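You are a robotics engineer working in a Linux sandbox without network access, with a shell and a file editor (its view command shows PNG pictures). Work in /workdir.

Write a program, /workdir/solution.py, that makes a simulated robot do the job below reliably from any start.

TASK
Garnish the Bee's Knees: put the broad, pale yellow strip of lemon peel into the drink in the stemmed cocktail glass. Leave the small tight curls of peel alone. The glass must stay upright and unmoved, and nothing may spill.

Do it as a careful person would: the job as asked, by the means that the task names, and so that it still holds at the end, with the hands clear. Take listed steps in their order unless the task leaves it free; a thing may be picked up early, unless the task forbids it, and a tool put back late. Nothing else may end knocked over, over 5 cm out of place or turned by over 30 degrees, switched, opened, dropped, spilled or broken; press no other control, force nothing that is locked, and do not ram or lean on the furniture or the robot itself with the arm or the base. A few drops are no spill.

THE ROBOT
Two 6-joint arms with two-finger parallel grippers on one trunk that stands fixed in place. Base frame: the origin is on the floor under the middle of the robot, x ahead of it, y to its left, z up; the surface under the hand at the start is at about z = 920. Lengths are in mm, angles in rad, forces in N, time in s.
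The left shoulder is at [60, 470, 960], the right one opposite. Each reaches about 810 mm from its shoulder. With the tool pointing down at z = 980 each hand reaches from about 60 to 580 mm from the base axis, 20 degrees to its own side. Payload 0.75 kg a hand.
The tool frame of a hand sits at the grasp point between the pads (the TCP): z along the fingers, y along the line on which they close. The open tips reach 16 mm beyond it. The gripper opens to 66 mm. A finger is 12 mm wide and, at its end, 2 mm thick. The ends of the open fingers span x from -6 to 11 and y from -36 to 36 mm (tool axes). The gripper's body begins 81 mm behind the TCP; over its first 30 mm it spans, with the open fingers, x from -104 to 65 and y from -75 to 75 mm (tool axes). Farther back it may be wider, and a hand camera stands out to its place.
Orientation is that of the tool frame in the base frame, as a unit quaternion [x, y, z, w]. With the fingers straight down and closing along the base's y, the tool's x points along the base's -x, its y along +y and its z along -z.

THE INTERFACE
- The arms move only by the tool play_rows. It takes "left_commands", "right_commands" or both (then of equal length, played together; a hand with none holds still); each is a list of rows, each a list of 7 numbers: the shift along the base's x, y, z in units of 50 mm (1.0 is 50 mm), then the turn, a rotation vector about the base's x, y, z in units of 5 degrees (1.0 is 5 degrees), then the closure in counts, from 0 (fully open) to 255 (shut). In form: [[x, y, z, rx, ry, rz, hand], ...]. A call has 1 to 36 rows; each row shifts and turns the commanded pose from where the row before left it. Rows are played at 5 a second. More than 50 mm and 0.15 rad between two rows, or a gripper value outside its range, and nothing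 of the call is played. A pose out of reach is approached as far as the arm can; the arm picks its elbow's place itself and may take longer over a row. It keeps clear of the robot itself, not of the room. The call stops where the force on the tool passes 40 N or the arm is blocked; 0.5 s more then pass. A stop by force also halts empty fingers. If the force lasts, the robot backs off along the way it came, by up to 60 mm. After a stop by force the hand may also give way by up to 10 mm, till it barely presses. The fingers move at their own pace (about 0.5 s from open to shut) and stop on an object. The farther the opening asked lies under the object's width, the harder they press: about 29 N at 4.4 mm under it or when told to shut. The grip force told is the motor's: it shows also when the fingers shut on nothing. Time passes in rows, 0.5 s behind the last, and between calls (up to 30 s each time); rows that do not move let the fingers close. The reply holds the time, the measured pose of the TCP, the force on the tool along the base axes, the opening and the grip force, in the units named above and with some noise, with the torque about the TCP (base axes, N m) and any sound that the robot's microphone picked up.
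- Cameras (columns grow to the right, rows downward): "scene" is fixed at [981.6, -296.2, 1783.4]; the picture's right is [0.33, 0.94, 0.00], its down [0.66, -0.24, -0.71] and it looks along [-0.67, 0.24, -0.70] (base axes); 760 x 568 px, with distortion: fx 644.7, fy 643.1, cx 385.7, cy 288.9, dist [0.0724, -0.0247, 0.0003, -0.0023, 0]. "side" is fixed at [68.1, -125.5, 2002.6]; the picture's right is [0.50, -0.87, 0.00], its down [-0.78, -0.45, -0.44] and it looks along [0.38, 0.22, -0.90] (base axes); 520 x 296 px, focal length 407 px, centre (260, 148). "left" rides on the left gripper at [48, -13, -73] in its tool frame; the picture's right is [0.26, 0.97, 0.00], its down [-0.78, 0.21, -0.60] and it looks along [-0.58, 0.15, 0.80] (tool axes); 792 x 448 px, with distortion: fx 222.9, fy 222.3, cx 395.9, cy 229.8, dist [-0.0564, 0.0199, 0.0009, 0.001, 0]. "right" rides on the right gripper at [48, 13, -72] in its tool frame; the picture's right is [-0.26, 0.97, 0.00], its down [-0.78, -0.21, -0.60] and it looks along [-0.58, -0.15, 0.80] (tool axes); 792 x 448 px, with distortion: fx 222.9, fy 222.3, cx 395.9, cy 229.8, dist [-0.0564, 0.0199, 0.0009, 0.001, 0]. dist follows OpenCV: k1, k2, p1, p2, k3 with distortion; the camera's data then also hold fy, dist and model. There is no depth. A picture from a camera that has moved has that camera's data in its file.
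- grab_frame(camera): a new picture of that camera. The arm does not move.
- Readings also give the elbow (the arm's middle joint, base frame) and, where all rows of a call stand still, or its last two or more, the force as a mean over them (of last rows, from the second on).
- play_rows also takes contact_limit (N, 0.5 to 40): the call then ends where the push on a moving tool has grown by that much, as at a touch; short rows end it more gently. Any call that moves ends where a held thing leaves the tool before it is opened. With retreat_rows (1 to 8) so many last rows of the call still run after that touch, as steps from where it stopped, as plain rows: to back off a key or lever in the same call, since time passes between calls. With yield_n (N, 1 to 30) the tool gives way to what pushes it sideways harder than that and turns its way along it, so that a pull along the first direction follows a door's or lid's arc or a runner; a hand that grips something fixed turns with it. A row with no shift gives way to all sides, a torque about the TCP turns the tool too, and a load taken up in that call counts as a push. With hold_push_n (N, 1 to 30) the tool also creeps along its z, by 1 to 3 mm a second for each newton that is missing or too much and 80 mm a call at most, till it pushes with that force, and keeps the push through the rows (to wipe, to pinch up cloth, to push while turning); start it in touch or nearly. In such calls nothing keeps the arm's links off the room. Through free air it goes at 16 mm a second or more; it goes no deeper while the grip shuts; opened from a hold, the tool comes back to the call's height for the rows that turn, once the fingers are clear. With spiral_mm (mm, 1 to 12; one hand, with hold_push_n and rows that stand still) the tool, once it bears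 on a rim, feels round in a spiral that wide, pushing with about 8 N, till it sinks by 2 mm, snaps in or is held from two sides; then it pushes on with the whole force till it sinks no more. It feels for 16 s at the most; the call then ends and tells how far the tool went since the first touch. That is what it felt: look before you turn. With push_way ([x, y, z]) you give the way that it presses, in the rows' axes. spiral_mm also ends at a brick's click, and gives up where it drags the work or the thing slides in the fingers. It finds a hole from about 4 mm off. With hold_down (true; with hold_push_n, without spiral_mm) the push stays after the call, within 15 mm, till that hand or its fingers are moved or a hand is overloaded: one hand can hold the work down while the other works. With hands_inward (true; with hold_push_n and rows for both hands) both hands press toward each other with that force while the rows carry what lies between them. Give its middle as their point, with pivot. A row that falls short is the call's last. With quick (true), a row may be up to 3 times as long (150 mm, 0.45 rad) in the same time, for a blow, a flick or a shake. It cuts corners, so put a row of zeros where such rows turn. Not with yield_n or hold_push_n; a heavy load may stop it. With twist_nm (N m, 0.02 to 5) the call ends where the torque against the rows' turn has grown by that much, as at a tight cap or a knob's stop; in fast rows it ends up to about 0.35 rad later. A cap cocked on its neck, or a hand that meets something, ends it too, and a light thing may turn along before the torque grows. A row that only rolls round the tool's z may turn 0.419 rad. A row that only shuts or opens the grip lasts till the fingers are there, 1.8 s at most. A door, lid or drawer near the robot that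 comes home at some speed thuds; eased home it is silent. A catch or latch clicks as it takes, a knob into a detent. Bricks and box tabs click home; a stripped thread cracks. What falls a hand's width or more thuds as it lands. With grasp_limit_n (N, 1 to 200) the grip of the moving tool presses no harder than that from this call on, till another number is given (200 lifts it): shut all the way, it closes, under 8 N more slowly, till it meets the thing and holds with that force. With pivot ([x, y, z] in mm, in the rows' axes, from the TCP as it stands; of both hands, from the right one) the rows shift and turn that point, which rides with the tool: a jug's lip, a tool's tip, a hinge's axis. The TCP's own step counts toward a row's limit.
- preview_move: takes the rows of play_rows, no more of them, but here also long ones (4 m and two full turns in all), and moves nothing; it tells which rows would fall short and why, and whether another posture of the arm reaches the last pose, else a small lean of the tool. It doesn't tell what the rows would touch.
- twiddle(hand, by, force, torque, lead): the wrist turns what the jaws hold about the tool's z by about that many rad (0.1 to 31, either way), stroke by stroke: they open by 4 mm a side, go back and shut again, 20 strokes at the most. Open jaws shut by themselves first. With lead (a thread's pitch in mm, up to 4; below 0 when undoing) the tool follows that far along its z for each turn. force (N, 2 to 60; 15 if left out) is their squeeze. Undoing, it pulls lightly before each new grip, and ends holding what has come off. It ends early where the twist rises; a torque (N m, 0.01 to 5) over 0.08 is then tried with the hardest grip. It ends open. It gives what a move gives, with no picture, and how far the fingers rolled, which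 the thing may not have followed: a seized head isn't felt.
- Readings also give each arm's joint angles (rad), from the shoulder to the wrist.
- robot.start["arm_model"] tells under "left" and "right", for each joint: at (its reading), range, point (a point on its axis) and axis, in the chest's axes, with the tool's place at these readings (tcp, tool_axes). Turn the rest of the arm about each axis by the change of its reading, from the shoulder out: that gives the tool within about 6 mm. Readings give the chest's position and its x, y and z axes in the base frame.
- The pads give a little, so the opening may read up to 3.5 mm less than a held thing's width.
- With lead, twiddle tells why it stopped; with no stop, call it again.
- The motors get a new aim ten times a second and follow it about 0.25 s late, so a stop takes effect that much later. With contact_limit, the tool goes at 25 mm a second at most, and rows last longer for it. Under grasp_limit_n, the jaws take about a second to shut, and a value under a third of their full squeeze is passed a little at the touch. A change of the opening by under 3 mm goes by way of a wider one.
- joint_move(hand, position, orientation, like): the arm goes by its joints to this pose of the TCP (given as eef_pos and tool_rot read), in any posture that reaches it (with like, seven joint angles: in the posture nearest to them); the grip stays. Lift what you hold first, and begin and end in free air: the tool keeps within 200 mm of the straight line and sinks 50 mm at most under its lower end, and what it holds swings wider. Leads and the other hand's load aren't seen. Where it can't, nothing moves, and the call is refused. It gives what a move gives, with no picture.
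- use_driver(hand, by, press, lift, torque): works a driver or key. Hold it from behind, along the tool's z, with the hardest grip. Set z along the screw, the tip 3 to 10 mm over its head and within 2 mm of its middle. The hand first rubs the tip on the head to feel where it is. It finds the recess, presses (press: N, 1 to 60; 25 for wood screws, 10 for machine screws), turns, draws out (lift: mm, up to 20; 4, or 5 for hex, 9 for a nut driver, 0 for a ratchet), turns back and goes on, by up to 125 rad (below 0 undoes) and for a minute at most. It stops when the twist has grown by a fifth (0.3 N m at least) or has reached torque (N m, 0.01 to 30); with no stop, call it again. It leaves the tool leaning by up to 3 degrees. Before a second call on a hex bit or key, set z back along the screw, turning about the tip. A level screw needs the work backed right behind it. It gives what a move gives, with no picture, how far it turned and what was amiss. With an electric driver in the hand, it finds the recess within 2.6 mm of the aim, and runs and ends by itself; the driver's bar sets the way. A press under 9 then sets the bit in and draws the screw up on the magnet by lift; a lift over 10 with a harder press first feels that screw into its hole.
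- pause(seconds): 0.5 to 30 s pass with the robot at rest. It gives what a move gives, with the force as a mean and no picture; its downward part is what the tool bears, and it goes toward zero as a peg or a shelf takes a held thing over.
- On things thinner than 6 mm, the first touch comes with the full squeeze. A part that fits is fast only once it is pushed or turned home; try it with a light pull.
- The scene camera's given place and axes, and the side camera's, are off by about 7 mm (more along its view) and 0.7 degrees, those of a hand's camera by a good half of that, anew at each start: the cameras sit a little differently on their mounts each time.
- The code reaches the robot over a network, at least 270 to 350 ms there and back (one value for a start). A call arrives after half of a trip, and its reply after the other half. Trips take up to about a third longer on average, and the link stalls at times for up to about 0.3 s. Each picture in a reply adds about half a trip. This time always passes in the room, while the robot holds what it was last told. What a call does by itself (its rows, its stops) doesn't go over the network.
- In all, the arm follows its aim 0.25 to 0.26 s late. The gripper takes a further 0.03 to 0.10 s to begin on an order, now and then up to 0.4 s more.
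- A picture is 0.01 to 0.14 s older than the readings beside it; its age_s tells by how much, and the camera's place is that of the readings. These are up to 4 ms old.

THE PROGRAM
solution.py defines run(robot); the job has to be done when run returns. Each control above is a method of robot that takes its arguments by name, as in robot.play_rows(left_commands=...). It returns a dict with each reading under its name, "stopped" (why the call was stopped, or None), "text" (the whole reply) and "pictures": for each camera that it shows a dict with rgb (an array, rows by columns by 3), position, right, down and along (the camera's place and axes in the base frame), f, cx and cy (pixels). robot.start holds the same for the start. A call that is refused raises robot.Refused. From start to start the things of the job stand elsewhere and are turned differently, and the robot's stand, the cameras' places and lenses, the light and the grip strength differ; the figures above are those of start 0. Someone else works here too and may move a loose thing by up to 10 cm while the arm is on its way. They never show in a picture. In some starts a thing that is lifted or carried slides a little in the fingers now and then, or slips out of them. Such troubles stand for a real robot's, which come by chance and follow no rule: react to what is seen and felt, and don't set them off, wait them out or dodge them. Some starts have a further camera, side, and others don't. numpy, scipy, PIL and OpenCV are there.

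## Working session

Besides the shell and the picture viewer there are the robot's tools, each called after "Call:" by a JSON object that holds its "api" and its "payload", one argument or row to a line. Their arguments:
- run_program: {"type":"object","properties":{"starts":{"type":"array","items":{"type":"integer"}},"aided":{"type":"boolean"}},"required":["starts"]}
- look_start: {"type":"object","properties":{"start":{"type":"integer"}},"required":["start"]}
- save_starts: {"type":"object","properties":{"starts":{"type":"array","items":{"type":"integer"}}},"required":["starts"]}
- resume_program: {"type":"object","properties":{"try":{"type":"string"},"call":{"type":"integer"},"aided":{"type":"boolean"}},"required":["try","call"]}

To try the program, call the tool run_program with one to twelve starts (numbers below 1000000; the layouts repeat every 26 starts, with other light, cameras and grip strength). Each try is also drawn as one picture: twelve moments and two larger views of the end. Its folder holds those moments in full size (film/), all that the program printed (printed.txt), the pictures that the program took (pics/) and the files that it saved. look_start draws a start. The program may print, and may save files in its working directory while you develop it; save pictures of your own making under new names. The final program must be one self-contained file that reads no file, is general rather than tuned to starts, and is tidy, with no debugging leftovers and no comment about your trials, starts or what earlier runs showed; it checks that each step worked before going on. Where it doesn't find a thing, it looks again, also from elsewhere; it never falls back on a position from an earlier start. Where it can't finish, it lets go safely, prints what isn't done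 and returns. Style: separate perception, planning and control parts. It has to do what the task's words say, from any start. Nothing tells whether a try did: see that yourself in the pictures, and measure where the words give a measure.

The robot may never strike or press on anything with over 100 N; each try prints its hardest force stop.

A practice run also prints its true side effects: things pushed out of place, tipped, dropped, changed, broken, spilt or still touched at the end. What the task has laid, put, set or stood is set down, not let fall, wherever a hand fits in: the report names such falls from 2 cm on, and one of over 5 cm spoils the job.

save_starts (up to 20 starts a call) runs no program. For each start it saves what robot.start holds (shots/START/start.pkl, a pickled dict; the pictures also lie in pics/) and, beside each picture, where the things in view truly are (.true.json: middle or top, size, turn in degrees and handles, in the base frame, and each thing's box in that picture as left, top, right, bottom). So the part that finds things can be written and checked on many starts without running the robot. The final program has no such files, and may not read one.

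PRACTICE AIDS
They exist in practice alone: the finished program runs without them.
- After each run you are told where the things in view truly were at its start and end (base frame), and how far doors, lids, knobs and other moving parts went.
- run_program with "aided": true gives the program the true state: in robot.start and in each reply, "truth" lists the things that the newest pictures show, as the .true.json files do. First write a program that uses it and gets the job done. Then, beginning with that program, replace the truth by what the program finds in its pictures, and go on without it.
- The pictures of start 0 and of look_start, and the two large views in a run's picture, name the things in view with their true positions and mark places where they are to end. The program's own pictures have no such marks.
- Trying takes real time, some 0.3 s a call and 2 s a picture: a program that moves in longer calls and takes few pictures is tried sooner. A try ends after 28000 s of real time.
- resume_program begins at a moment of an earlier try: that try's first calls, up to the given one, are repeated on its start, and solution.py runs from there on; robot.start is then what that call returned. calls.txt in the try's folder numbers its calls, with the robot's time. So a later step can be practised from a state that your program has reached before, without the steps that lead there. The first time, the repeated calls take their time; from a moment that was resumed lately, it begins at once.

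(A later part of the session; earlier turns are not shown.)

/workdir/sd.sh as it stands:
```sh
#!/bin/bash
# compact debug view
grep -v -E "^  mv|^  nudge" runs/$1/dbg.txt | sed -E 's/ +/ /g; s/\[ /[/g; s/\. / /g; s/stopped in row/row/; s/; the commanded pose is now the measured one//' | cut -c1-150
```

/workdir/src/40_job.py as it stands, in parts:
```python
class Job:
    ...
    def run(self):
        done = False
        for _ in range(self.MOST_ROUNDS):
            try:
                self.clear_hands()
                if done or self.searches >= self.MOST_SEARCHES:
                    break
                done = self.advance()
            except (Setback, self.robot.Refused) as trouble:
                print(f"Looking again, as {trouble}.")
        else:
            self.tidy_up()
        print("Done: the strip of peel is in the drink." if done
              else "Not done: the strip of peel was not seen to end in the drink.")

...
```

```bash
cd /workdir && for s in 29 31; do echo == $s; ./sd.sh 030_start$s | grep -E "PLAN|TRUE|DROP|DOWN|shut|Looking" | sed -E 's/Looking again, as/LA/; s/ \[[0-9 .-]+\] [01]\.[0-9]+ C/ C/' | cut -c1-118 | awk '{if($1=="PLAN"){p=$0;next} if(p!=""){print p;p=""} print}' | head -44; done
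```

```text
== 29
PLAN [337 147 925.] 15.9 C5.0 l h-0 t10 s0 c0.4 gl237 n2 -> [390 60.] l h-92 t10 s0 c0.7 gl138
 DOWN [-0.2 -0.1 0.2] tip [-4.8 1 3.9] roll -0.5 h 179 0.09
 shut 36 21.0
 TRUE 42 twist [390.0, 64.0, 924.0]
PLAN [393 58 926.] 13.4 C4.1 r h87 t35 s0 c0.4 gl83 n5 
 DOWN [0.2 0.1 -0.4] tip [-4.6 0.6 1.3] roll -0.2 h 86 0.08
 shut 85 21.0
 TRUE 91 twist [390.0, 90.0, 924.0]
LA the right arm stopped (row 7 (right hand): the held thing left the tool).
PLAN [392 85 925.] 13.1 C4.5 r h85 t35 s0 c0.6 gl100 n5 
 DOWN [0.1 0.1 -0.7] tip [-4.8 0.4 1 ] roll 0.4 h 85 0.07
 TRUE 129 twist [394.0, 90.0, 924.0]
 shut 129 21.0
 TRUE 134 twist [375.0, 100.0, 924.0]
LA the right arm stopped (row 4 (right hand): the held thing left the tool).
PLAN [379 96 927.] 13.9 C7.5 r h109 t45 s10 c3.3 gl79 n5 
 DOWN [0.1 1 -1.1] tip [-3.5 0.7 -0.1] roll -0.3 h 118 0.07
 shut 173 15.0
 TRUE 174 twist [378.0, 112.0, 924.0]
LA the fingers didn't get the strip by its middle.
PLAN [381 107 926.] 14.5 C4.6 r h90 t40 s0 c0.8 gl106 n5 
 DOWN [0.3 0.7 -0.6] tip [-4 2 0.7] roll -0.0 h 89 0.06
 TRUE 215 twist [382.0, 112.0, 924.0]
 shut 215 21.0
 TRUE 224 twist [481.0, -108.0, 924.0]
DROP [481.0, -108.0, 924.0]
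PLAN [483 -118 924.] 14.1 C8.0 r h24 t40 s10 c5.3 gl32 n3 
 DOWN [0.2 -0.2 -0.3] tip [-5 -0.3 1 ] roll -0.2 h 33 0.08
 TRUE 262 twist [484.0, -109.0, 924.0]
 shut 262 21.0
 TRUE 267 twist [539.0, -87.0, 924.0]
LA the right arm stopped (row 11 (right hand): the held thing left the tool).
PLAN [531 -93 926.] 12.6 C26.0 r h-26 t45 s40 c14.2 gl13 n5 
 DOWN [1 -1.1 0.1] tip [-3.5 -0.8 1 ] roll 0.7 h 14 0.08
 TRUE 305 twist [543.0, -86.0, 925.0]
 DOWN [4.7 0.8 -0.2] tip [0.4 4.5 0.7] roll -0.0 h -12 0.10
 DOWN [0.1 0.2 0.8] tip [-4.2 0.5 1.8] roll 0.0 h -12 0.10
 DOWN [0.4 1.3 -0.5] tip [-4.5 0.9 0.5] roll 0.3 h -13 0.10
 shut 330 19.6
LA the fingers didn't get the strip by its middle.
PLAN [543 -90 924.] 13.1 [572 -120 1035.] 0.83 None
LA no hand can get at the strip.
PLAN [543 -90 924.] 13.4 [571 -119 1035.] 0.84 None
LA no hand can get at the strip.
== 31
PLAN [356 66 923.] 15.8 C2.2 l h-44 t20 s0 c0.0 gl45 n3 
 DOWN [0.6 0.3 -0.2] tip [-5.2 0.9 2.7] roll 0.2 h 135 0.18
 TRUE 36 twist [354.0, 61.0, 924.0]
 shut 36 21.0
 TRUE 43 twist [475.0, 46.0, 924.0]
DROP [475.0, 46.0, 924.0]
PLAN [475 52 927.] 15.3 C11.4 l h4 t45 s-40 c9.2 gl23 n3 
 DOWN [1.3 0.9 0.2] tip [-4.6 1.8 1.1] roll 0.0 h 143 0.06
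 TRUE 81 twist [485.0, 42.0, 924.0]
 DOWN [10.1 -1.9 0.5] tip [5.8 -1.9 1.4] roll -0.1 h 202 0.04
 DOWN [0.4 0 0.4] tip [-4.9 0.9 1.3] roll -0.1 h 201 0.05
 TRUE 99 twist [488.0, 42.0, 924.0]
 DOWN [2.6 -1 0.5] tip [-2 -0.2 1.5] roll -0.1 h 183 0.05
 TRUE 105 twist [520.0, 45.0, 924.0]
 shut 105 0.0
LA the fingers didn't get the strip by its middle.
PLAN [523 52 921.] 16.0 C13.0 r h24 t45 s-10 c6.1 gl29 n2 -> [420 30.] r h9 t45 s0 c0.9 gl80
 DOWN [0 0 -1.1] tip [-4.1 1.8 -0.2] roll 0.1 h 194 0.05
 shut 149 21.0
 TRUE 155 twist [435.0, 9.0, 924.0]
PLAN [427 15 911.] 15.8 C3.3 l h4 t30 s0 c0.7 gl73 n3 
 DOWN [0.2 0 -1.4] tip [-3.9 -0 0.7] roll -0.3 h 184 0.06
 TRUE 199 twist [470.0, 42.0, 924.0]
 shut 199 0.0
LA the fingers didn't get the strip by its middle.
PLAN [468 49 923.] 16.2 C12.1 l h26 t45 s50 c9.7 gl40 n3 
 DOWN [0.3 0.4 0.5] tip [-4 0.2 1.4] roll -0.3 h 255 0.05
 TRUE 241 twist [481.0, 45.0, 924.0]
 DOWN [12 1.1 -2.5] tip [6 -6.2 -1.6] roll -0.2 h 176 0.06
 DOWN [0.1 0.1 0.5] tip [-4.8 0.7 1.4] roll -0.3 h 176 0.05
 TRUE 257 twist [485.0, 45.0, 924.0]
 DOWN [4.6 1.8 0.3] tip [0.7 -1 1.2] roll -0.1 h 210 0.06
 DOWN [-0 -0.1 -1.8] tip [-4.2 0.1 -0.8] roll -0.5 h 210 0.04
 shut 272 21.0
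 TRUE 279 twist [447.0, 79.0, 924.0]
DROP [447.0, 79.0, 924.0]
PLAN [451 86 926.] 6.5 C12.3 l h1 t45 s-10 c8.4 gl12 n3 
 DOWN [0.4 0.5 0.8] tip [-4.3 2.9 1.7] roll -0.3 h 170 0.05
 TRUE 317 twist [450.0, 77.0, 924.0]
 shut 317 21.0
 TRUE 324 twist [429.0, 91.0, 924.0]
DROP [429.0, 91.0, 924.0]
PLAN [428 95 924.] 6.3 C12.6 l h51 t40 s50 c9.7 gl33 n3 
 DOWN [0.2 0.2 0.7] tip [-3.1 -2.1 2 ] roll 0.1 h 98 0.06
```

```bash
cd /workdir && ls && wc -l src/*.py && cat src/40_job.py
```

```text
__pycache__
an1.py
base.py
cam.py
crop.py
ed.py
exp1.py
exp10.py
exp11.py
exp12.py
exp13.py
exp14.py
exp15.py
exp2.py
exp3.py
exp4.py
exp5.py
exp6.py
exp7.py
exp8.py
exp9.py
fing.py
g1.py
grid.py
h1.py
hm.py
kin.py
lib1.py
mk.sh
mont.py
mount.py
old
pics
runs
sd.sh
sheet.py
shots
showlog.py
sl.py
sm.sh
solution.py
src
start0
t1.py
t10.py
t11.py
t12.py
t13.py
t14.py
t15.py
t16.py
t17.py
t18.py
t19.py
t2.py
t20.py
t3.py
t4.py
t5.py
t6.py
t7.py
t8.py
t9.py
t_mount.py
t_strip.py
tr.py
tr2.py
v
  193 src/00_head.py
  247 src/10_perc.py
  127 src/12_glass.py
  116 src/14_scene.py
  290 src/20_plan.py
  162 src/30_arm.py
  261 src/40_job.py
   80 src/dbg.py
 1476 total


class Job:
    """The steps of the job, each one checked, and what to do when one fails."""

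    MOST_ROUNDS, MOST_SEARCHES, MOST_ALARMS = 30, 4, 6

    def __init__(self, robot):
        self.robot = robot
        self.cameras = [name for name in ("scene", "side") if name in robot.start["pictures"]]
        room = room_axes(View(robot.start["pictures"]["scene"]))
        self.arms = {side: Arm(robot, side, room) for side in SHOULDER}
        self.scene = None
        self.rim_fits = []  # of each look at the glass since the last survey
        self.held = None  # the grasp by which the strip is held
        self.may_be_in_drink = False
        self.not_strip, self.not_glass = [], []
        self.relays = self.searches = self.alarms = self.misses = 0

    def run(self):
        done = False
        for _ in range(self.MOST_ROUNDS):
            try:
                self.clear_hands()
                if done or self.searches >= self.MOST_SEARCHES:
                    break
                done = self.advance()
            except (Setback, self.robot.Refused) as trouble:
                print(f"Looking again, as {trouble}.")
        else:
            self.tidy_up()
        print("Done: the strip of peel is in the drink." if done
              else "Not done: the strip of peel was not seen to end in the drink.")

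    def advance(self):
        """Take the job on from wherever it stands, with empty hands; True once the strip is seen in the drink."""
        self.survey()
        plan = plan_job(self.scene, self.relays)
        rim, view = self.inspect_glass(plan)
        if self.may_be_in_drink and peel_in_drink(view, rim) > LEAST_PEEL_AREA:
            return True
        plan = self.close_plan(plan, view)
        self.pick(plan.grasp)
        self.may_be_in_drink, self.not_strip, self.searches = is_lofty(plan.route), [], 0
        if not plan.lowering:
            return self.serve(plan.route)
        self.set_down(plan.route[1:], plan.lowering)
        self.relays += 1
        return False

    def close_plan(self, plan, view_of_glass):
        """A plan that rests on a hand's own view of the strip, from a rough one or none."""
        scene = self.scene
        if not plan:
            scene.strip = likeliest([strip_finds(view_of_glass)], self.not_strip, LEAST_MERIT) or scene.strip
            plan = plan_job(scene, self.relays)
        if plan:
            self.inspect_strip(plan.grasp)
            plan = plan_job(scene, self.relays)
        if not plan:
            self.searches += 1
            if scene.strip and scene.strip.merit < SURE_MERIT:
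                self.not_strip.append(scene.strip.place)
            raise Setback("no hand can get at the strip" if scene.strip else "the strip wasn't found")
        return plan

    def clear_hands(self):
        """Put the strip back if it is still held, and park the arms."""
        if self.held and self.arms[self.held.side].bears_something():
            self.arms[self.held.side].withdraw()
            self.set_down(self.held.path()[:-1], self.held)
        self.held = None
        for arm in self.arms.values():
            arm.park()

    def tidy_up(self):
        try:
            self.clear_hands()
        except (Setback, self.robot.Refused) as trouble:
            print(f"The hands are not clear, as {trouble}.")

    def take_turn(self, side):
        """An arm, with the other one out of its way."""
        for other in self.arms.values():
            if other.side != side:
                other.park()
        return self.arms[side]

    # ---- Looking ----

    def fixed_views(self):
        return [View(self.robot.grab_frame(camera=name)["pictures"][name]) for name in self.cameras]

    def survey(self):
        """Find the strip and the glass, with the hands' cameras too where the fixed ones leave doubt."""
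        fixed = self.fixed_views()
        strips, glasses = [strip_finds(view) for view in fixed], [glass_finds(view) for view in fixed]
        for side, tip, frame in lookouts():
            if likeliest(strips, self.not_strip, 3.0) and likeliest(glasses, self.not_glass, 0.17):
                break
            self.arms[side].move(tip, frame)
            view = self.arms[side].look()
            strips.append(strip_finds(view))
            glasses.append(glass_finds(view))
            self.arms[side].park()
        strip, glass = likeliest(strips, self.not_strip, LEAST_MERIT), likeliest(glasses, self.not_glass)
        if not glass:
            self.searches += 1
            raise Setback("the glass wasn't found")
        self.scene, self.rim_fits = Scene(strip, glass, Clutter(fixed, strip, glass), strips, glasses), []

    def find_rim(self, arm, span, ranges):
        """Look at the glass till two looks agree on its rim; returns the way to serve, the rim and the last view."""
        glass, serving = self.scene.glass, None
        for distance in ranges:
            serving = serving or plan_serving(arm.side, span, self.scene)
            if not serving:
                raise Setback(f"the glass is out of the {arm.side} arm's reach")
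            arm.follow([serving.look_pose(glass.place, distance)])
            view = arm.look()
            rims = find_rims(view, np.r_[glass.place[:2], RIM_Z - 3.0], (130.0, 130.0), 10.0, 0.015, (6, 2))
            if not rims or rims[0].score < LEAST_RIM_SCORE:
                self.not_glass.append(glass.place)
                raise Setback("the hand's camera doesn't show the glass where it was seen")
            rim = agreed_rim(rims, self.rim_fits[-2:])
            self.rim_fits.append(rims)
            shift, glass.place = np.linalg.norm(rim.centre - glass.place), rim.centre
            if shift > 35.0:
                serving = None
            elif shift < 7.0 and distance < 150.0:
                return serving, rim, view
        raise Setback("the looks at the glass don't agree")

    def inspect_glass(self, plan):
        """Measure the glass from close by with an empty hand; returns its rim and the last view."""
        sides = [plan.server] if plan else SHOULDER
        serving = cheapest(plan_serving(side, STRIP_WIDTH, self.scene) for side in sides)
        if not serving:
            self.searches += 1
            self.not_glass.append(self.scene.glass.place)
            raise Setback("the glass is out of reach")
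        return self.find_rim(self.take_turn(serving.side), STRIP_WIDTH, FAR_RANGES + CLOSE_RANGES)[1:]

    def inspect_strip(self, grasp):
        """Measure the strip with the camera of the hand that is to take it."""
        arm, strip = self.take_turn(grasp.side), self.scene.strip
        arm.follow(grasp.path()[:1])
        seen = self.see_strip(arm, strip.place)
        self.check_unmoved()
        strip.place, strip.heading = seen.centre, seen.heading

    def see_strip(self, arm, expected):
        """Sight the strip from a hand. A doubtful find has to show the strip's very shape."""
        seen = sight_strip(arm.look(), expected, 70.0)
        if not seen or np.isinf(seen.miss) and self.scene.strip.merit < SURE_MERIT:
            self.check_unmoved()
            self.not_strip.append(expected)
            raise Setback("the hand's camera doesn't show the strip where it was seen")
        return seen

    def check_unmoved(self):
        """Make sure that the strip and the glass still stand as planned for."""
        views, scene = self.fixed_views(), self.scene
        if has_moved(scene.strip.place, scene.strip_finds, [strip_finds(view) for view in views]):
            self.raise_alarm("the strip has been moved")
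        if has_moved(scene.glass.place, scene.glass_finds, [glass_finds(view) for view in views]):
            self.raise_alarm("the glass has been moved")

    def raise_alarm(self, reason):
        """Have the grasp planned anew, unless that has happened so often that the views just disagree."""
        self.alarms += 1
        if self.alarms <= self.MOST_ALARMS:
            raise Setback(reason)

    # ---- Handling the strip ----

    def pick(self, grasp):
        """Take the strip by its middle and lift it off the counter."""
        arm = self.take_turn(grasp.side)
        arm.follow(grasp.path()[:1])
        arm.open_to(grasp.opening)
        for stage, doubt in ((1, 25.0), (2, 12.0), (3, 12.0)):
            arm.follow([grasp.path()[stage]])
            seen = self.see_strip(arm, grasp.centre)
            if stage == 2:
                self.check_unmoved()
            if (apart(seen.centre, grasp.centre) > doubt
                    or abs(wrapped(seen.heading - grasp.heading - grasp.slant, np.pi)) > 0.3):
                self.raise_alarm("the strip doesn't lie as planned for")
            grasp.centre = seen.centre
        slant = self.straddle(arm, grasp)
        for _ in range(3):
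            if abs(slant) > 0.21 and not grasp.endwise:
                arm.square_up(grasp.opening)
                slant = self.straddle(arm, grasp)
        self.held = grasp
        arm.shut_on(grasp.span)
        if not -1.1 - 0.5 * self.misses < arm.opening - grasp.span < 2.0 + 0.5 * self.misses:
            self.misses = min(self.misses + 1, 6)
            arm.open_to(grasp.opening)
            raise Setback("the fingers didn't get the strip by its middle")
        arm.play([], still_rows=2, grasp_limit_n=HOLD_FORCE)
        arm.follow([raised(arm.side, (arm.tip, grasp.frame), LOW_LIFT * UP)])
        self.check_held(arm, arm.look())

    def straddle(self, arm, grasp):
        """Stand the open fingers on the counter on both sides of the strip; returns its slant between them."""
        for leeway in (1.0, 1.0, 1.3, 1.6):
            above, touch = grasp.path()[-2:]
            if apart(arm.tip, above[0]) > 2.5:
                arm.settle(*above, tolerance=2.5)
            arm.touch_down(*touch)
            seen = sight_strip(arm.look(), grasp.centre + (arm.tip[2] - touch[0][2]) * UP, 25.0)
            if seen:
                grasp.centre = seen.centre
                ahead, aside, above_by = turn("z", -grasp.heading) @ (arm.tip - grasp.path()[-1][0])
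                if max(abs(ahead) / 2.8, abs(aside) / 5.5, above_by / 2.0) < leeway:
                    return wrapped(seen.heading - grasp.heading, np.pi)
            arm.move(*raised(arm.side, (arm.tip, grasp.frame), LOW_LIFT * UP), SLOW)
            if not seen:
                break
        raise Setback("the fingers didn't come down round the strip")

    @staticmethod
    def check_held(arm, view):
        if arm.opening < 1.2 or not peel_in_fingers(view):
            raise Setback("the strip is no longer in the fingers")

    def set_down(self, route, lowering):
        """Carry the strip along a route, lay it on the counter and let go."""
        arm, path = self.arms[lowering.side], lowering.path()
        arm.follow(route)
        arm.way_back = path[:-1]
        arm.touch_down(*path[-1])
        arm.open_to(max(lowering.opening, arm.opening + 2 * RELEASE_GAP))
        self.held = None

    def serve(self, route):
        """Carry the strip over the drink, let it go there and see that it is in."""
        arm = self.arms[self.held.side]
        arm.follow(route[1:-1])
        serving, rim, view = self.find_rim(arm, arm.opening, CLOSE_RANGES)
        self.check_held(arm, view)
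        release = serving.release_pose(rim.centre, arm.opening)
        arm.way_back = [arm.pose, raised(arm.side, release, 25.0 * UP)]
        arm.move(*arm.way_back[-1], SLOW)
        arm.move(*raised(arm.side, release, 7.0 * UP), CREEP)
        if arm.settle(*release, CREEP, 2.5) > 6.0:
            raise Setback("the hand didn't get to its place over the drink")
        arm.open_to(arm.opening + 2 * RELEASE_GAP)
        self.held = None
        arm.withdraw()
        arm.open_to(FULL_OPENING)
        view = arm.look()
        if peel_in_fingers(view) or peel_in_drink(view, rim) < LEAST_PEEL_AREA:
            raise Setback("the strip doesn't show in the drink")
        return True


def run(robot):
    Job(robot).run()
```

```bash
cd /workdir && cat src/30_arm.py src/20_plan.py
```

```text
# ======================================================================================
# Control
# ======================================================================================

ROW_SHIFT, ROW_TURN, MOST_ROWS = 50.0, np.radians(5.0), 36
FAST, SLOW, CREEP = 22.0, 10.0, 4.0  # mm in a row
SHUT = 255.0
GRIP_FORCE, SQUARING_FORCE, HOLD_FORCE = 12.0, 7.0, 3.0


class Setback(Exception):
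    """A step did not work out; the job goes on from a fresh look."""


def friction_band(side, tip):
    """Least and most lead of each joint's command over its angle, within which it surely sticks."""
    load = apart(tip, SHOULDER[side])
    return (np.radians([-0.12, -0.0036 * load, -0.55, -0.15, -0.15, -0.15]),
            np.radians([0.12, 0.0, 0.0, 0.15, 0.3, 0.15]))


class Arm:
    """One arm: its readings, its camera, and moves that allow for the friction in its joints."""

    def __init__(self, robot, side, room):
        self.robot, self.side, self.room = robot, side, room
        self.closure = 0.0
        self.lead = np.zeros(6)
        self.way_back = []
        self.start_joints = [float(angle) for angle in robot.start[side + "_joint angles"]]
        self.read(robot.start)
        self.skew = np.zeros(3)  # rotation vector from the hand as read to the hand as it is
        self.last_look = (np.zeros(3), np.eye(3))
        picture = robot.start["pictures"].get(side) or self.picture()
        self.seat = camera_seat(View(picture, self.tip, self.read_frame), self.opening)

    def read(self, reply):
        self.read_frame = Rotation.from_quat(reply[self.side + "_tool_rot"]).as_matrix()
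        self.tip = np.array(reply[self.side + "_eef_pos"], float) + self.read_frame @ TIP
        self.opening = float(reply[self.side + "_width"])

    @property
    def pose(self):
        return self.tip, Rotation.from_rotvec(self.skew).as_matrix() @ self.read_frame

    def picture(self):
        self.play([])
        return self.robot.grab_frame(camera=self.side)["pictures"][self.side]

    def look(self):
        """A new view from the hand, whose true attitude is measured anew in it."""
        view = View(self.picture(), self.tip, self.read_frame)
        view.origin = view.origin + self.read_frame @ self.seat
        change = np.linalg.norm(view.tip - self.last_look[0]) / 300 + np.linalg.norm(view.frame - self.last_look[1])
        self.skew = squaring_turn(view, self.room, self.skew, np.full(3, 0.005 + 0.05 * min(change, 1.0)))
        self.last_look = (view.tip, view.frame)
        return view.skewed(self.skew)

    def play(self, poses, still_rows=1, **options):
        """Shift and turn the command as from the first of some poses through the others, then stand still."""
        path = poses[:1] + [pose for a, b in zip(poses, poses[1:]) for pose in between(a, b, 35.0, 0.13)]
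        rows = []
        for (tip, frame), (next_tip, next_frame) in zip(path, path[1:]):
            shift = next_tip - tip - (next_frame - frame) @ TIP
            spin = Rotation.from_matrix(next_frame @ frame.T).as_rotvec()
            rows.append([*(shift / ROW_SHIFT).tolist(), *(spin / ROW_TURN).tolist(), self.closure])
        rows += [[0.0] * 6 + [self.closure]] * still_rows
        for first in range(0, len(rows), MOST_ROWS):
            reply = self.robot.play_rows(**{self.side + "_commands": rows[first:first + MOST_ROWS]}, **options)
            self.read(reply)
            if reply["stopped"]:
                self.lead = np.zeros(6)
                raise Setback(f"the {self.side} arm stopped ({reply['stopped']})")

    def move(self, tip, frame, step=FAST):
        """Go straight to a pose. Each joint's command leads by what it takes to get it moving."""
        start, goal = (self.tip, self.read_frame), (tip, Rotation.from_rotvec(-self.skew).as_matrix() @ frame)
        q = inverse_kinematics(self.side, *start)
        poses = [forward_kinematics(self.side, q + self.lead)]
        for pose in course(self.side, start, goal, step, 0.1):
            next_q = inverse_kinematics(self.side, *pose)
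            self.lead = np.clip(self.lead + 12.0 * (next_q - q), *friction_band(self.side, pose[0]))
            q = next_q
            poses.append(forward_kinematics(self.side, q + self.lead))
        self.play(poses)
        if np.linalg.norm(self.tip - tip) > 40.0:
            raise Setback(f"the {self.side} arm didn't get to where it was sent")

    def follow(self, poses):
        """Go through some poses, slowly near the counter, and remember them as the way back up."""
        for tip, frame in poses:
            self.move(tip, frame, FAST if min(tip[2], self.tip[2]) > COUNTER_Z + 50.0 else SLOW)
            self.way_back = (self.way_back if tip[2] < TRAVEL_Z - 20.0 else []) + [(tip, frame)]

    def settle(self, tip, frame, step=SLOW, tolerance=2.0):
        """Go to a pose and correct until the readings agree; returns the distance left."""
        for _ in range(4):
            self.move(tip, frame, step)
            if np.linalg.norm(self.tip - tip) <= tolerance:
                break
        return float(np.linalg.norm(self.tip - tip))

    def nudge(self, rise):
        """Shift the command alone up or down."""
        self.play([(self.tip, self.read_frame), (self.tip + rise * UP, self.read_frame)], still_rows=2)

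    def touch_down(self, tip, frame):
        """Lower the tips to about a given pose, till they rest lightly on the counter."""
        self.move(tip - 5.0 * UP, frame, CREEP)
        aim = tip[2] - 5.0
        while self.tip[2] - aim < 5.5:
            if aim < tip[2] - 30.0:
                raise Setback("the fingers met no counter")
            self.nudge(-3.0)
            aim -= 3.0
        self.nudge(self.tip[2] - aim - 1.0)

    def withdraw(self):
        """Rise to the travel height by the way that led down."""
        while self.way_back:
            tip, frame = self.way_back[-1]
            if tip[2] > self.tip[2] - 12.0 and np.linalg.norm(tip - self.tip) > 8.0:
                self.move(tip, frame, SLOW if self.tip[2] < COUNTER_Z + 40.0 else FAST)
            self.way_back.pop()

    def park(self):
        """Get out of the way; by the joints if the arm has got into a posture that straight moves don't undo."""
        tip, frame = park_pose(self.side)
        try:
            self.withdraw()
            if np.linalg.norm(self.tip - tip) > 45.0:
                self.move(tip, frame)
        except Setback:
            if self.tip[2] < TRAVEL_Z - 20.0:
                raise
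            self.read(self.robot.joint_move(hand=self.side, position=(tip - frame @ TIP).tolist(), like=self.start_joints,
                                            orientation=Rotation.from_matrix(frame).as_quat().tolist()))
            self.way_back, self.lead = [], np.zeros(6)

    def open_to(self, opening, **options):
        self.closure = float(SHUT * (1 - min(opening / FULL_OPENING, 1.0)))
        self.play([], still_rows=4, **options)

    def square_up(self, opening):
        """Turn a strip that lies askew between the fingers by closing just to its width, and open again."""
        self.open_to(STRIP_WIDTH + 0.7, grasp_limit_n=SQUARING_FORCE)
        self.open_to(opening)

    def shut_on(self, span):
        """Close gently on the counter, with less weight on the tips while they drag short of a span."""
        self.closure = SHUT
        self.play([], still_rows=4, grasp_limit_n=GRIP_FORCE)
        for _ in range(5):
            if self.opening > span + 2.0:
                self.nudge(2.0)

    def bears_something(self):
        """Whether the shut fingers are held apart."""
        self.play([], still_rows=3)
        return self.closure == SHUT and self.opening > 1.2


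# ======================================================================================
# Planning
# ======================================================================================

TRAVEL_Z = RIM_Z + 50.0
EASY_STRETCH = 568.0  # beyond it, the joints' friction reads as ever more force
FAR_RANGES, CLOSE_RANGES = (220.0, 160.0), (130.0, 145.0, 130.0, 150.0, 130.0)  # of looks at the rim
LOW_LIFT = 18.0
RELAY_COST = 3.0
SURELY_COUNTER_X = 400.0

# The hand as balls (x, y, z, radius in the tool frame); a finger's y counts from its pad.
BODY_BALLS = ([(0, y, -93, 27) for y in (-58, -29, 0, 29, 58)]
              + [(-40, 0, -115, 26), (-82, 0, -110, 33), (50, 0, -80, 22), (30, 0, -105, 24)]
              + [(0, 0, z, 36) for z in (-135, -170, -200)])
FINGER_BALLS = [(4, 2, 10, 6), (4, 5, -4, 10), (2, 10, -22, 16), (3, 12, -45, 22), (0, 12, -68, 24)]


def park_pose(side):
    return np.array([300.0, SHOULDER[side][1], 1140.0]), tool_frame(0.0, 0.0)


def lookouts():
    """Poses from which the hands' cameras see the counter from above."""
    return [(side, np.array([x, sign * y, 1150.0]), tool_frame(-sign * swing, 0.15))
            for x, y, swing in ((350.0, 150.0, 0.5), (370.0, 380.0, 0.0))
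            for side, sign in (("left", 1.0), ("right", -1.0))]


def drawn_in(side, tip, frame, limit=EASY_STRETCH):
    """A pose, moved level toward the shoulder as far as it takes to keep the arm's stretch within a limit."""
    wrist = wrist_place(tip, frame) - SHOULDER[side]
    outward = np.hypot(wrist[0], wrist[1])
    excess = max(outward - np.sqrt(limit**2 - wrist[2] ** 2), 0.0)
    return tip - excess * np.r_[wrist[:2], 0.0] / outward, frame


def raised(side, pose, shift):
    """A pose above another one that strains the arm no more."""
    tip, frame = pose
    return drawn_in(side, tip + shift, frame, max(stretch(side, tip, frame), EASY_STRETCH))


def arm_balls(side, poses, opening):
    """Centres (pose by ball) and radii of balls that cover the hand and the forearm along a path."""
    balls = np.array(BODY_BALLS + [(x, sign * (y + opening / 2), z, radius)
                                   for x, y, z, radius in FINGER_BALLS for sign in (-1, 1)])
    centres = []
    for tip, frame in poses:
        q, wrist = inverse_kinematics(side, tip, frame), wrist_place(tip, frame)
        forearm = (turn("z", q[0]) @ turn("y", q[1] + q[2]))[:, 2]
        centres.append(np.vstack([tip + (balls[:, :3] - TIP) @ frame.T,
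                                  wrist - np.outer([50, 100, 150, 200], forearm)]))
    return np.array(centres), np.r_[balls[:, 3], [34.0] * 4]


def glass_clearance(centres, radii, glass):
    """Least gap between balls and the bowl, stem and foot of the glass."""
    sideways = np.linalg.norm(centres[..., :2] - glass[:2], axis=-1)
    gaps = [np.hypot(np.maximum(sideways - radius, 0), centres[..., 2] - np.clip(centres[..., 2], low, high)) - radii
            for radius, low, high in ((RIM_RADIUS + 2, RIM_Z - BOWL_DEPTH, RIM_Z), (6.0, COUNTER_Z, RIM_Z),
                                      (FOOT_RADIUS, COUNTER_Z, COUNTER_Z + 4))]
    return float(np.min(gaps))


def clutter_cost(centres, radii, clutter):
    """Grows with how deep balls dip into space that may be taken."""
    offsets = np.array([[0, 0, -1], [1, 0, 0], [-1, 0, 0], [0, 1, 0], [0, -1, 0]])
    points = centres[:, :, None] + offsets * (radii + 10)[:, None, None]
    depth = clutter.height_at(points) - np.maximum(points[..., 2], COUNTER_Z)
    return float(np.clip(depth, 0, 40).max(axis=(0, 2)).sum() / 60)


def reach_cost(side, poses):
    if not all(reachable(side, *pose) for pose in poses):
        return np.inf
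    excess = max(stretch(side, *pose) for pose in poses) - EASY_STRETCH
    return (max(excess + 25.0, 0.0) / 45) ** 2 + (max(excess, 0.0) / 15) ** 2


def sweep_cost(side, path, opening, scene):
    """For the reach and the room that a path takes; infinite where it can't be done."""
    cost = reach_cost(side, path)
    if np.isinf(cost):
        return cost
    swept = path[:1] + [pose for a, b in zip(path, path[1:]) for pose in course(side, a, b, 25.0, 0.3)]
    balls = arm_balls(side, swept, opening)
    clearance = glass_clearance(*balls, scene.glass.place)
    if clearance < 6.0 or not all(reachable(side, *pose) for pose in swept):
        return np.inf
    return cost + (max(32.0 - clearance, 0.0) / 8) ** 2 + clutter_cost(*balls, scene.clutter)


def cheapest(options):
    return min((option for option in options if option and np.isfinite(option.cost)),
               key=lambda option: option.cost, default=None)


@dataclass
class Grasp:
    """A way of coming down on the strip: to take it, or to set it down."""

    side: str
    centre: np.ndarray  # of the strip
    heading: float
    tilt: float
    slant: float = 0.0  # from the heading to the strip's long axis
    cost: float = 0.0

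    @property
    def endwise(self):
        """Whether the fingers hold the strip end to end, which is less firm than across."""
        return abs(self.slant) > np.radians(75)

    @property
    def span(self):
        return STRIP_LENGTH if self.endwise else STRIP_WIDTH

    @property
    def opening(self):
        return STRIP_WIDTH + (STRIP_LENGTH - STRIP_WIDTH) * abs(np.sin(self.slant)) + 22.0

    @property
    def frame(self):
        return tool_frame(self.heading, self.tilt)

    def path(self):
        """Poses from the travel height down to where the fingers' lower corners touch the counter."""
        frame, ahead = self.frame, level(self.heading)
        tip_height = 4.9 * np.sin(self.tilt) - 0.6 * np.cos(self.tilt)
        touch = self.centre + (tip_height - STRIP_RISE) * UP + 4.5 * ahead
        entry = -frame[:, 2] * (TRAVEL_Z - touch[2]) / np.cos(self.tilt) - 15.0 * ahead
        shifts = (entry, -85.0 * frame[:, 2], 42.0 * UP, LOW_LIFT * UP, 0.0)
        return [raised(self.side, (touch, frame), shift) for shift in shifts]

    def lifts(self):
        """Ways from just over the counter up to the travel height, from the way down to the steepest."""
        way_up = self.path()[-2::-1]
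        return [way_up] + [way_up[:k] + [raised(self.side, way_up[k - 1], (TRAVEL_Z - way_up[k - 1][0][2]) * UP)]
                           for k in (3, 1)]

    def costed(self, scene):
        off_line = wrapped(self.heading - bearing(self.side, self.centre))
        slant = np.degrees(abs(self.slant))
        self.cost = (sweep_cost(self.side, self.path(), self.opening, scene) + 0.5 * (off_line / np.radians(70)) ** 2
                     + 0.5 * ((self.tilt - np.radians(22)) / np.radians(20)) ** 2
                     + (0.8 + ((90 - slant) / 9) ** 2 if self.endwise else min((slant / 8) ** 2, 3.0 + slant / 10)))
        return self


def plan_grasps(side, scene):
    """An arm's best grasps across the strip and end to end, as far as there are any."""
    strip, options = scene.strip, []
    for turned, tilt in itertools.product(np.radians(range(0, 360, 10)), np.radians([0, 10, 20, 30, 35, 40, 45])):
        heading = wrapped(strip.heading - turned)
        if abs(wrapped(heading - bearing(side, strip.place))) < np.radians(115):
            options.append(Grasp(side, strip.place, heading, tilt, wrapped(turned, np.pi)).costed(scene))
    bests = [cheapest(grasp for grasp in options if grasp.endwise == endwise) for endwise in (False, True)]
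    return list(filter(None, bests))


@dataclass
class Serving:
    """A way of bringing the strip into the glass."""

    side: str
    heading: float
    tilt: float
    cost: float = 0.0

    def look_pose(self, rim_centre, distance):
        """The camera at a distance from the rim, which shows clear of the fingers."""
        tilt = min(self.tilt, np.radians(50))
        frame, sight = tool_frame(self.heading, tilt), tool_frame(self.heading, tilt + np.radians(9))[:, 2]
        return drawn_in(self.side, rim_centre - distance * sight - frame @ (HAND_CAMERA - TIP), frame)

    def release_pose(self, rim_centre, span):
        """The tips over the middle of the drink, as low as the fingers keep clear of the rim."""
        frame, forward = tool_frame(self.heading, self.tilt), 6.0 * np.sin(self.tilt) * level(self.heading)
        corner, root = np.array(FINGER_EDGES[0][:2]) + [0.0, span / 2 + RELEASE_GAP, 0.0]
        edge = forward + (corner + np.linspace(0, 1.5, 40)[:, None] * (root - corner) - TIP) @ frame.T
        lowest = edge[np.hypot(edge[:, 0], edge[:, 1]) > RIM_RADIUS - 5, 2].min()
        return rim_centre + forward - min(lowest - 6.0, 4.0) * UP, frame


def plan_serving(side, span, scene):
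    """The best way for an arm to reach into the glass, or None."""
    glass, options = scene.glass.place, []
    for swing, tilt in itertools.product((0, -15, 15, -30, 30), np.arange(25, 71, 2.5)):
        serving = Serving(side, bearing(side, glass) + np.radians(swing), np.radians(tilt))
        path = [serving.look_pose(glass, distance) for distance in FAR_RANGES + CLOSE_RANGES[:1]]
        path.append(serving.release_pose(glass, span))
        if all(reachable(side, *pose) for pose in path):
            serving.cost = (reach_cost(side, path[-1:]) + (swing / 25) ** 2 + 0.5 * ((tilt - 28) / 20) ** 2
                            + (max(tilt - 50, 0) / 8) ** 2
                            + 0.3 * clutter_cost(*arm_balls(side, path, span), scene.clutter))
            options.append(serving)
    return cheapest(options)


@dataclass
class Plan:
    """Take the strip and carry it along a route: to the glass, or to be set down for a better grasp."""

    grasp: Grasp
    route: list
    server: str  # the arm that is to put it into the glass
    cost: float
    lowering: Grasp = None


def is_lofty(route):
    return max(tip[2] for tip, _ in route) > TRAVEL_Z - 20.0


def carry_cost(grasp, route, scene):
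    """For the room that a route takes, and for the risk and the harm of losing the strip on it."""
    tips = np.array([tip for tip, _ in route])
    length = np.linalg.norm(np.diff(tips, axis=0), axis=1).sum() + 40.0 * np.linalg.norm(route[-1][1] - route[0][1])
    risk = length / (150.0 if is_lofty(route) else 400.0) * (8.0 if grasp.endwise else 1.0)
    overhang = max(min(tips[0, 0], SURELY_COUNTER_X) - tips[:, 0].min(), 0.0)
    return risk + overhang / 25.0 + sweep_cost(grasp.side, route, grasp.span, scene)


def plan_direct(grasp, scene):
    """Bring the strip to the glass with the arm that takes it; None if that can't be done."""
    serving = plan_serving(grasp.side, grasp.span, scene)
    if not serving:
        return None
    routes = [lift + [serving.look_pose(scene.glass.place, CLOSE_RANGES[0])] for lift in grasp.lifts()]
    return cheapest(Plan(grasp, route, grasp.side, grasp.cost + serving.cost + carry_cost(grasp, route, scene))
                    for route in routes)


def relay_places(scene):
    """Ways in which the strip could lie on the bare counter to be served from there: (cost, server, spot, axis)."""
    surroundings = np.pad(lattice([0.0, 0.0], [50.0, 50.0], 10.0), ((0, 0), (0, 1)))
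    servings = list(filter(None, (plan_serving(side, STRIP_WIDTH, scene) for side in SHOULDER)))
    places = []
    for x, y in lattice([480.0, 0.0], [90.0, 330.0], 30.0):
        spot = np.array([x, y, STRIP_Z])
        crowding = 30.0 * np.mean(scene.clutter.height_at(spot + surroundings) > COUNTER_Z)
        distance = apart(spot, scene.glass.place)
        if crowding > 15.0 or not 125.0 < distance < 340.0:
            continue
        for serving, swing in itertools.product(servings, np.radians(range(-60, 61, 15))):
            axis = bearing(serving.side, spot) + swing
            taking = cheapest(Grasp(serving.side, spot, axis, tilt).costed(scene) for tilt in np.radians([22, 38]))
            if taking:
                cost = crowding + taking.cost + serving.cost + (TRAVEL_Z - spot[2] + distance) / 150.0
                places.append((cost, serving.side, spot, axis))
    return sorted(places, key=lambda place: place[0])


def plan_relay(grasp, places, limit, scene):
    """Shift the strip to the best of some places, at less than a limiting cost; None if that can't be done."""
    best, slant = None, np.pi / 2 if grasp.endwise else 0.0
    for onward_cost, server, spot, axis in places:
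        if grasp.cost + onward_cost > limit:
            break
        heading = bearing(grasp.side, spot) + wrapped(axis - slant - bearing(grasp.side, spot), np.pi)
        lowering = Grasp(grasp.side, spot, heading, grasp.tilt, slant).costed(scene)
        cost = grasp.cost + onward_cost + lowering.cost
        if cost < limit:
            low = [grasp.path()[-2], lowering.path()[-2]]
            routes = [low] + [lift + lowering.lifts()[-1][::-1] for lift in grasp.lifts()]
            plan = cheapest(Plan(grasp, route, server, cost + carry_cost(grasp, route, scene), lowering)
                            for route in routes)
            if plan and plan.cost < limit:
                best, limit = plan, plan.cost
    return best


def plan_job(scene, relays_made):
    """The best way to get the strip into the glass, or None. Each relay that was made counts against another."""
    if not scene.strip:
        return None
    grasps = sorted((grasp for side in SHOULDER for grasp in plan_grasps(side, scene)), key=lambda grasp: grasp.cost)
    direct = cheapest(plan_direct(grasp, scene) for grasp in grasps)
    limit = direct.cost - RELAY_COST * (1 + relays_made) if direct else np.inf
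    if not grasps or limit < grasps[0].cost + 2.0:
        return direct
    best, places = direct, relay_places(scene)
    for grasp in grasps:
        relay = plan_relay(grasp, places, limit, scene)
        if relay:
            best, limit = relay, relay.cost
    return best
```

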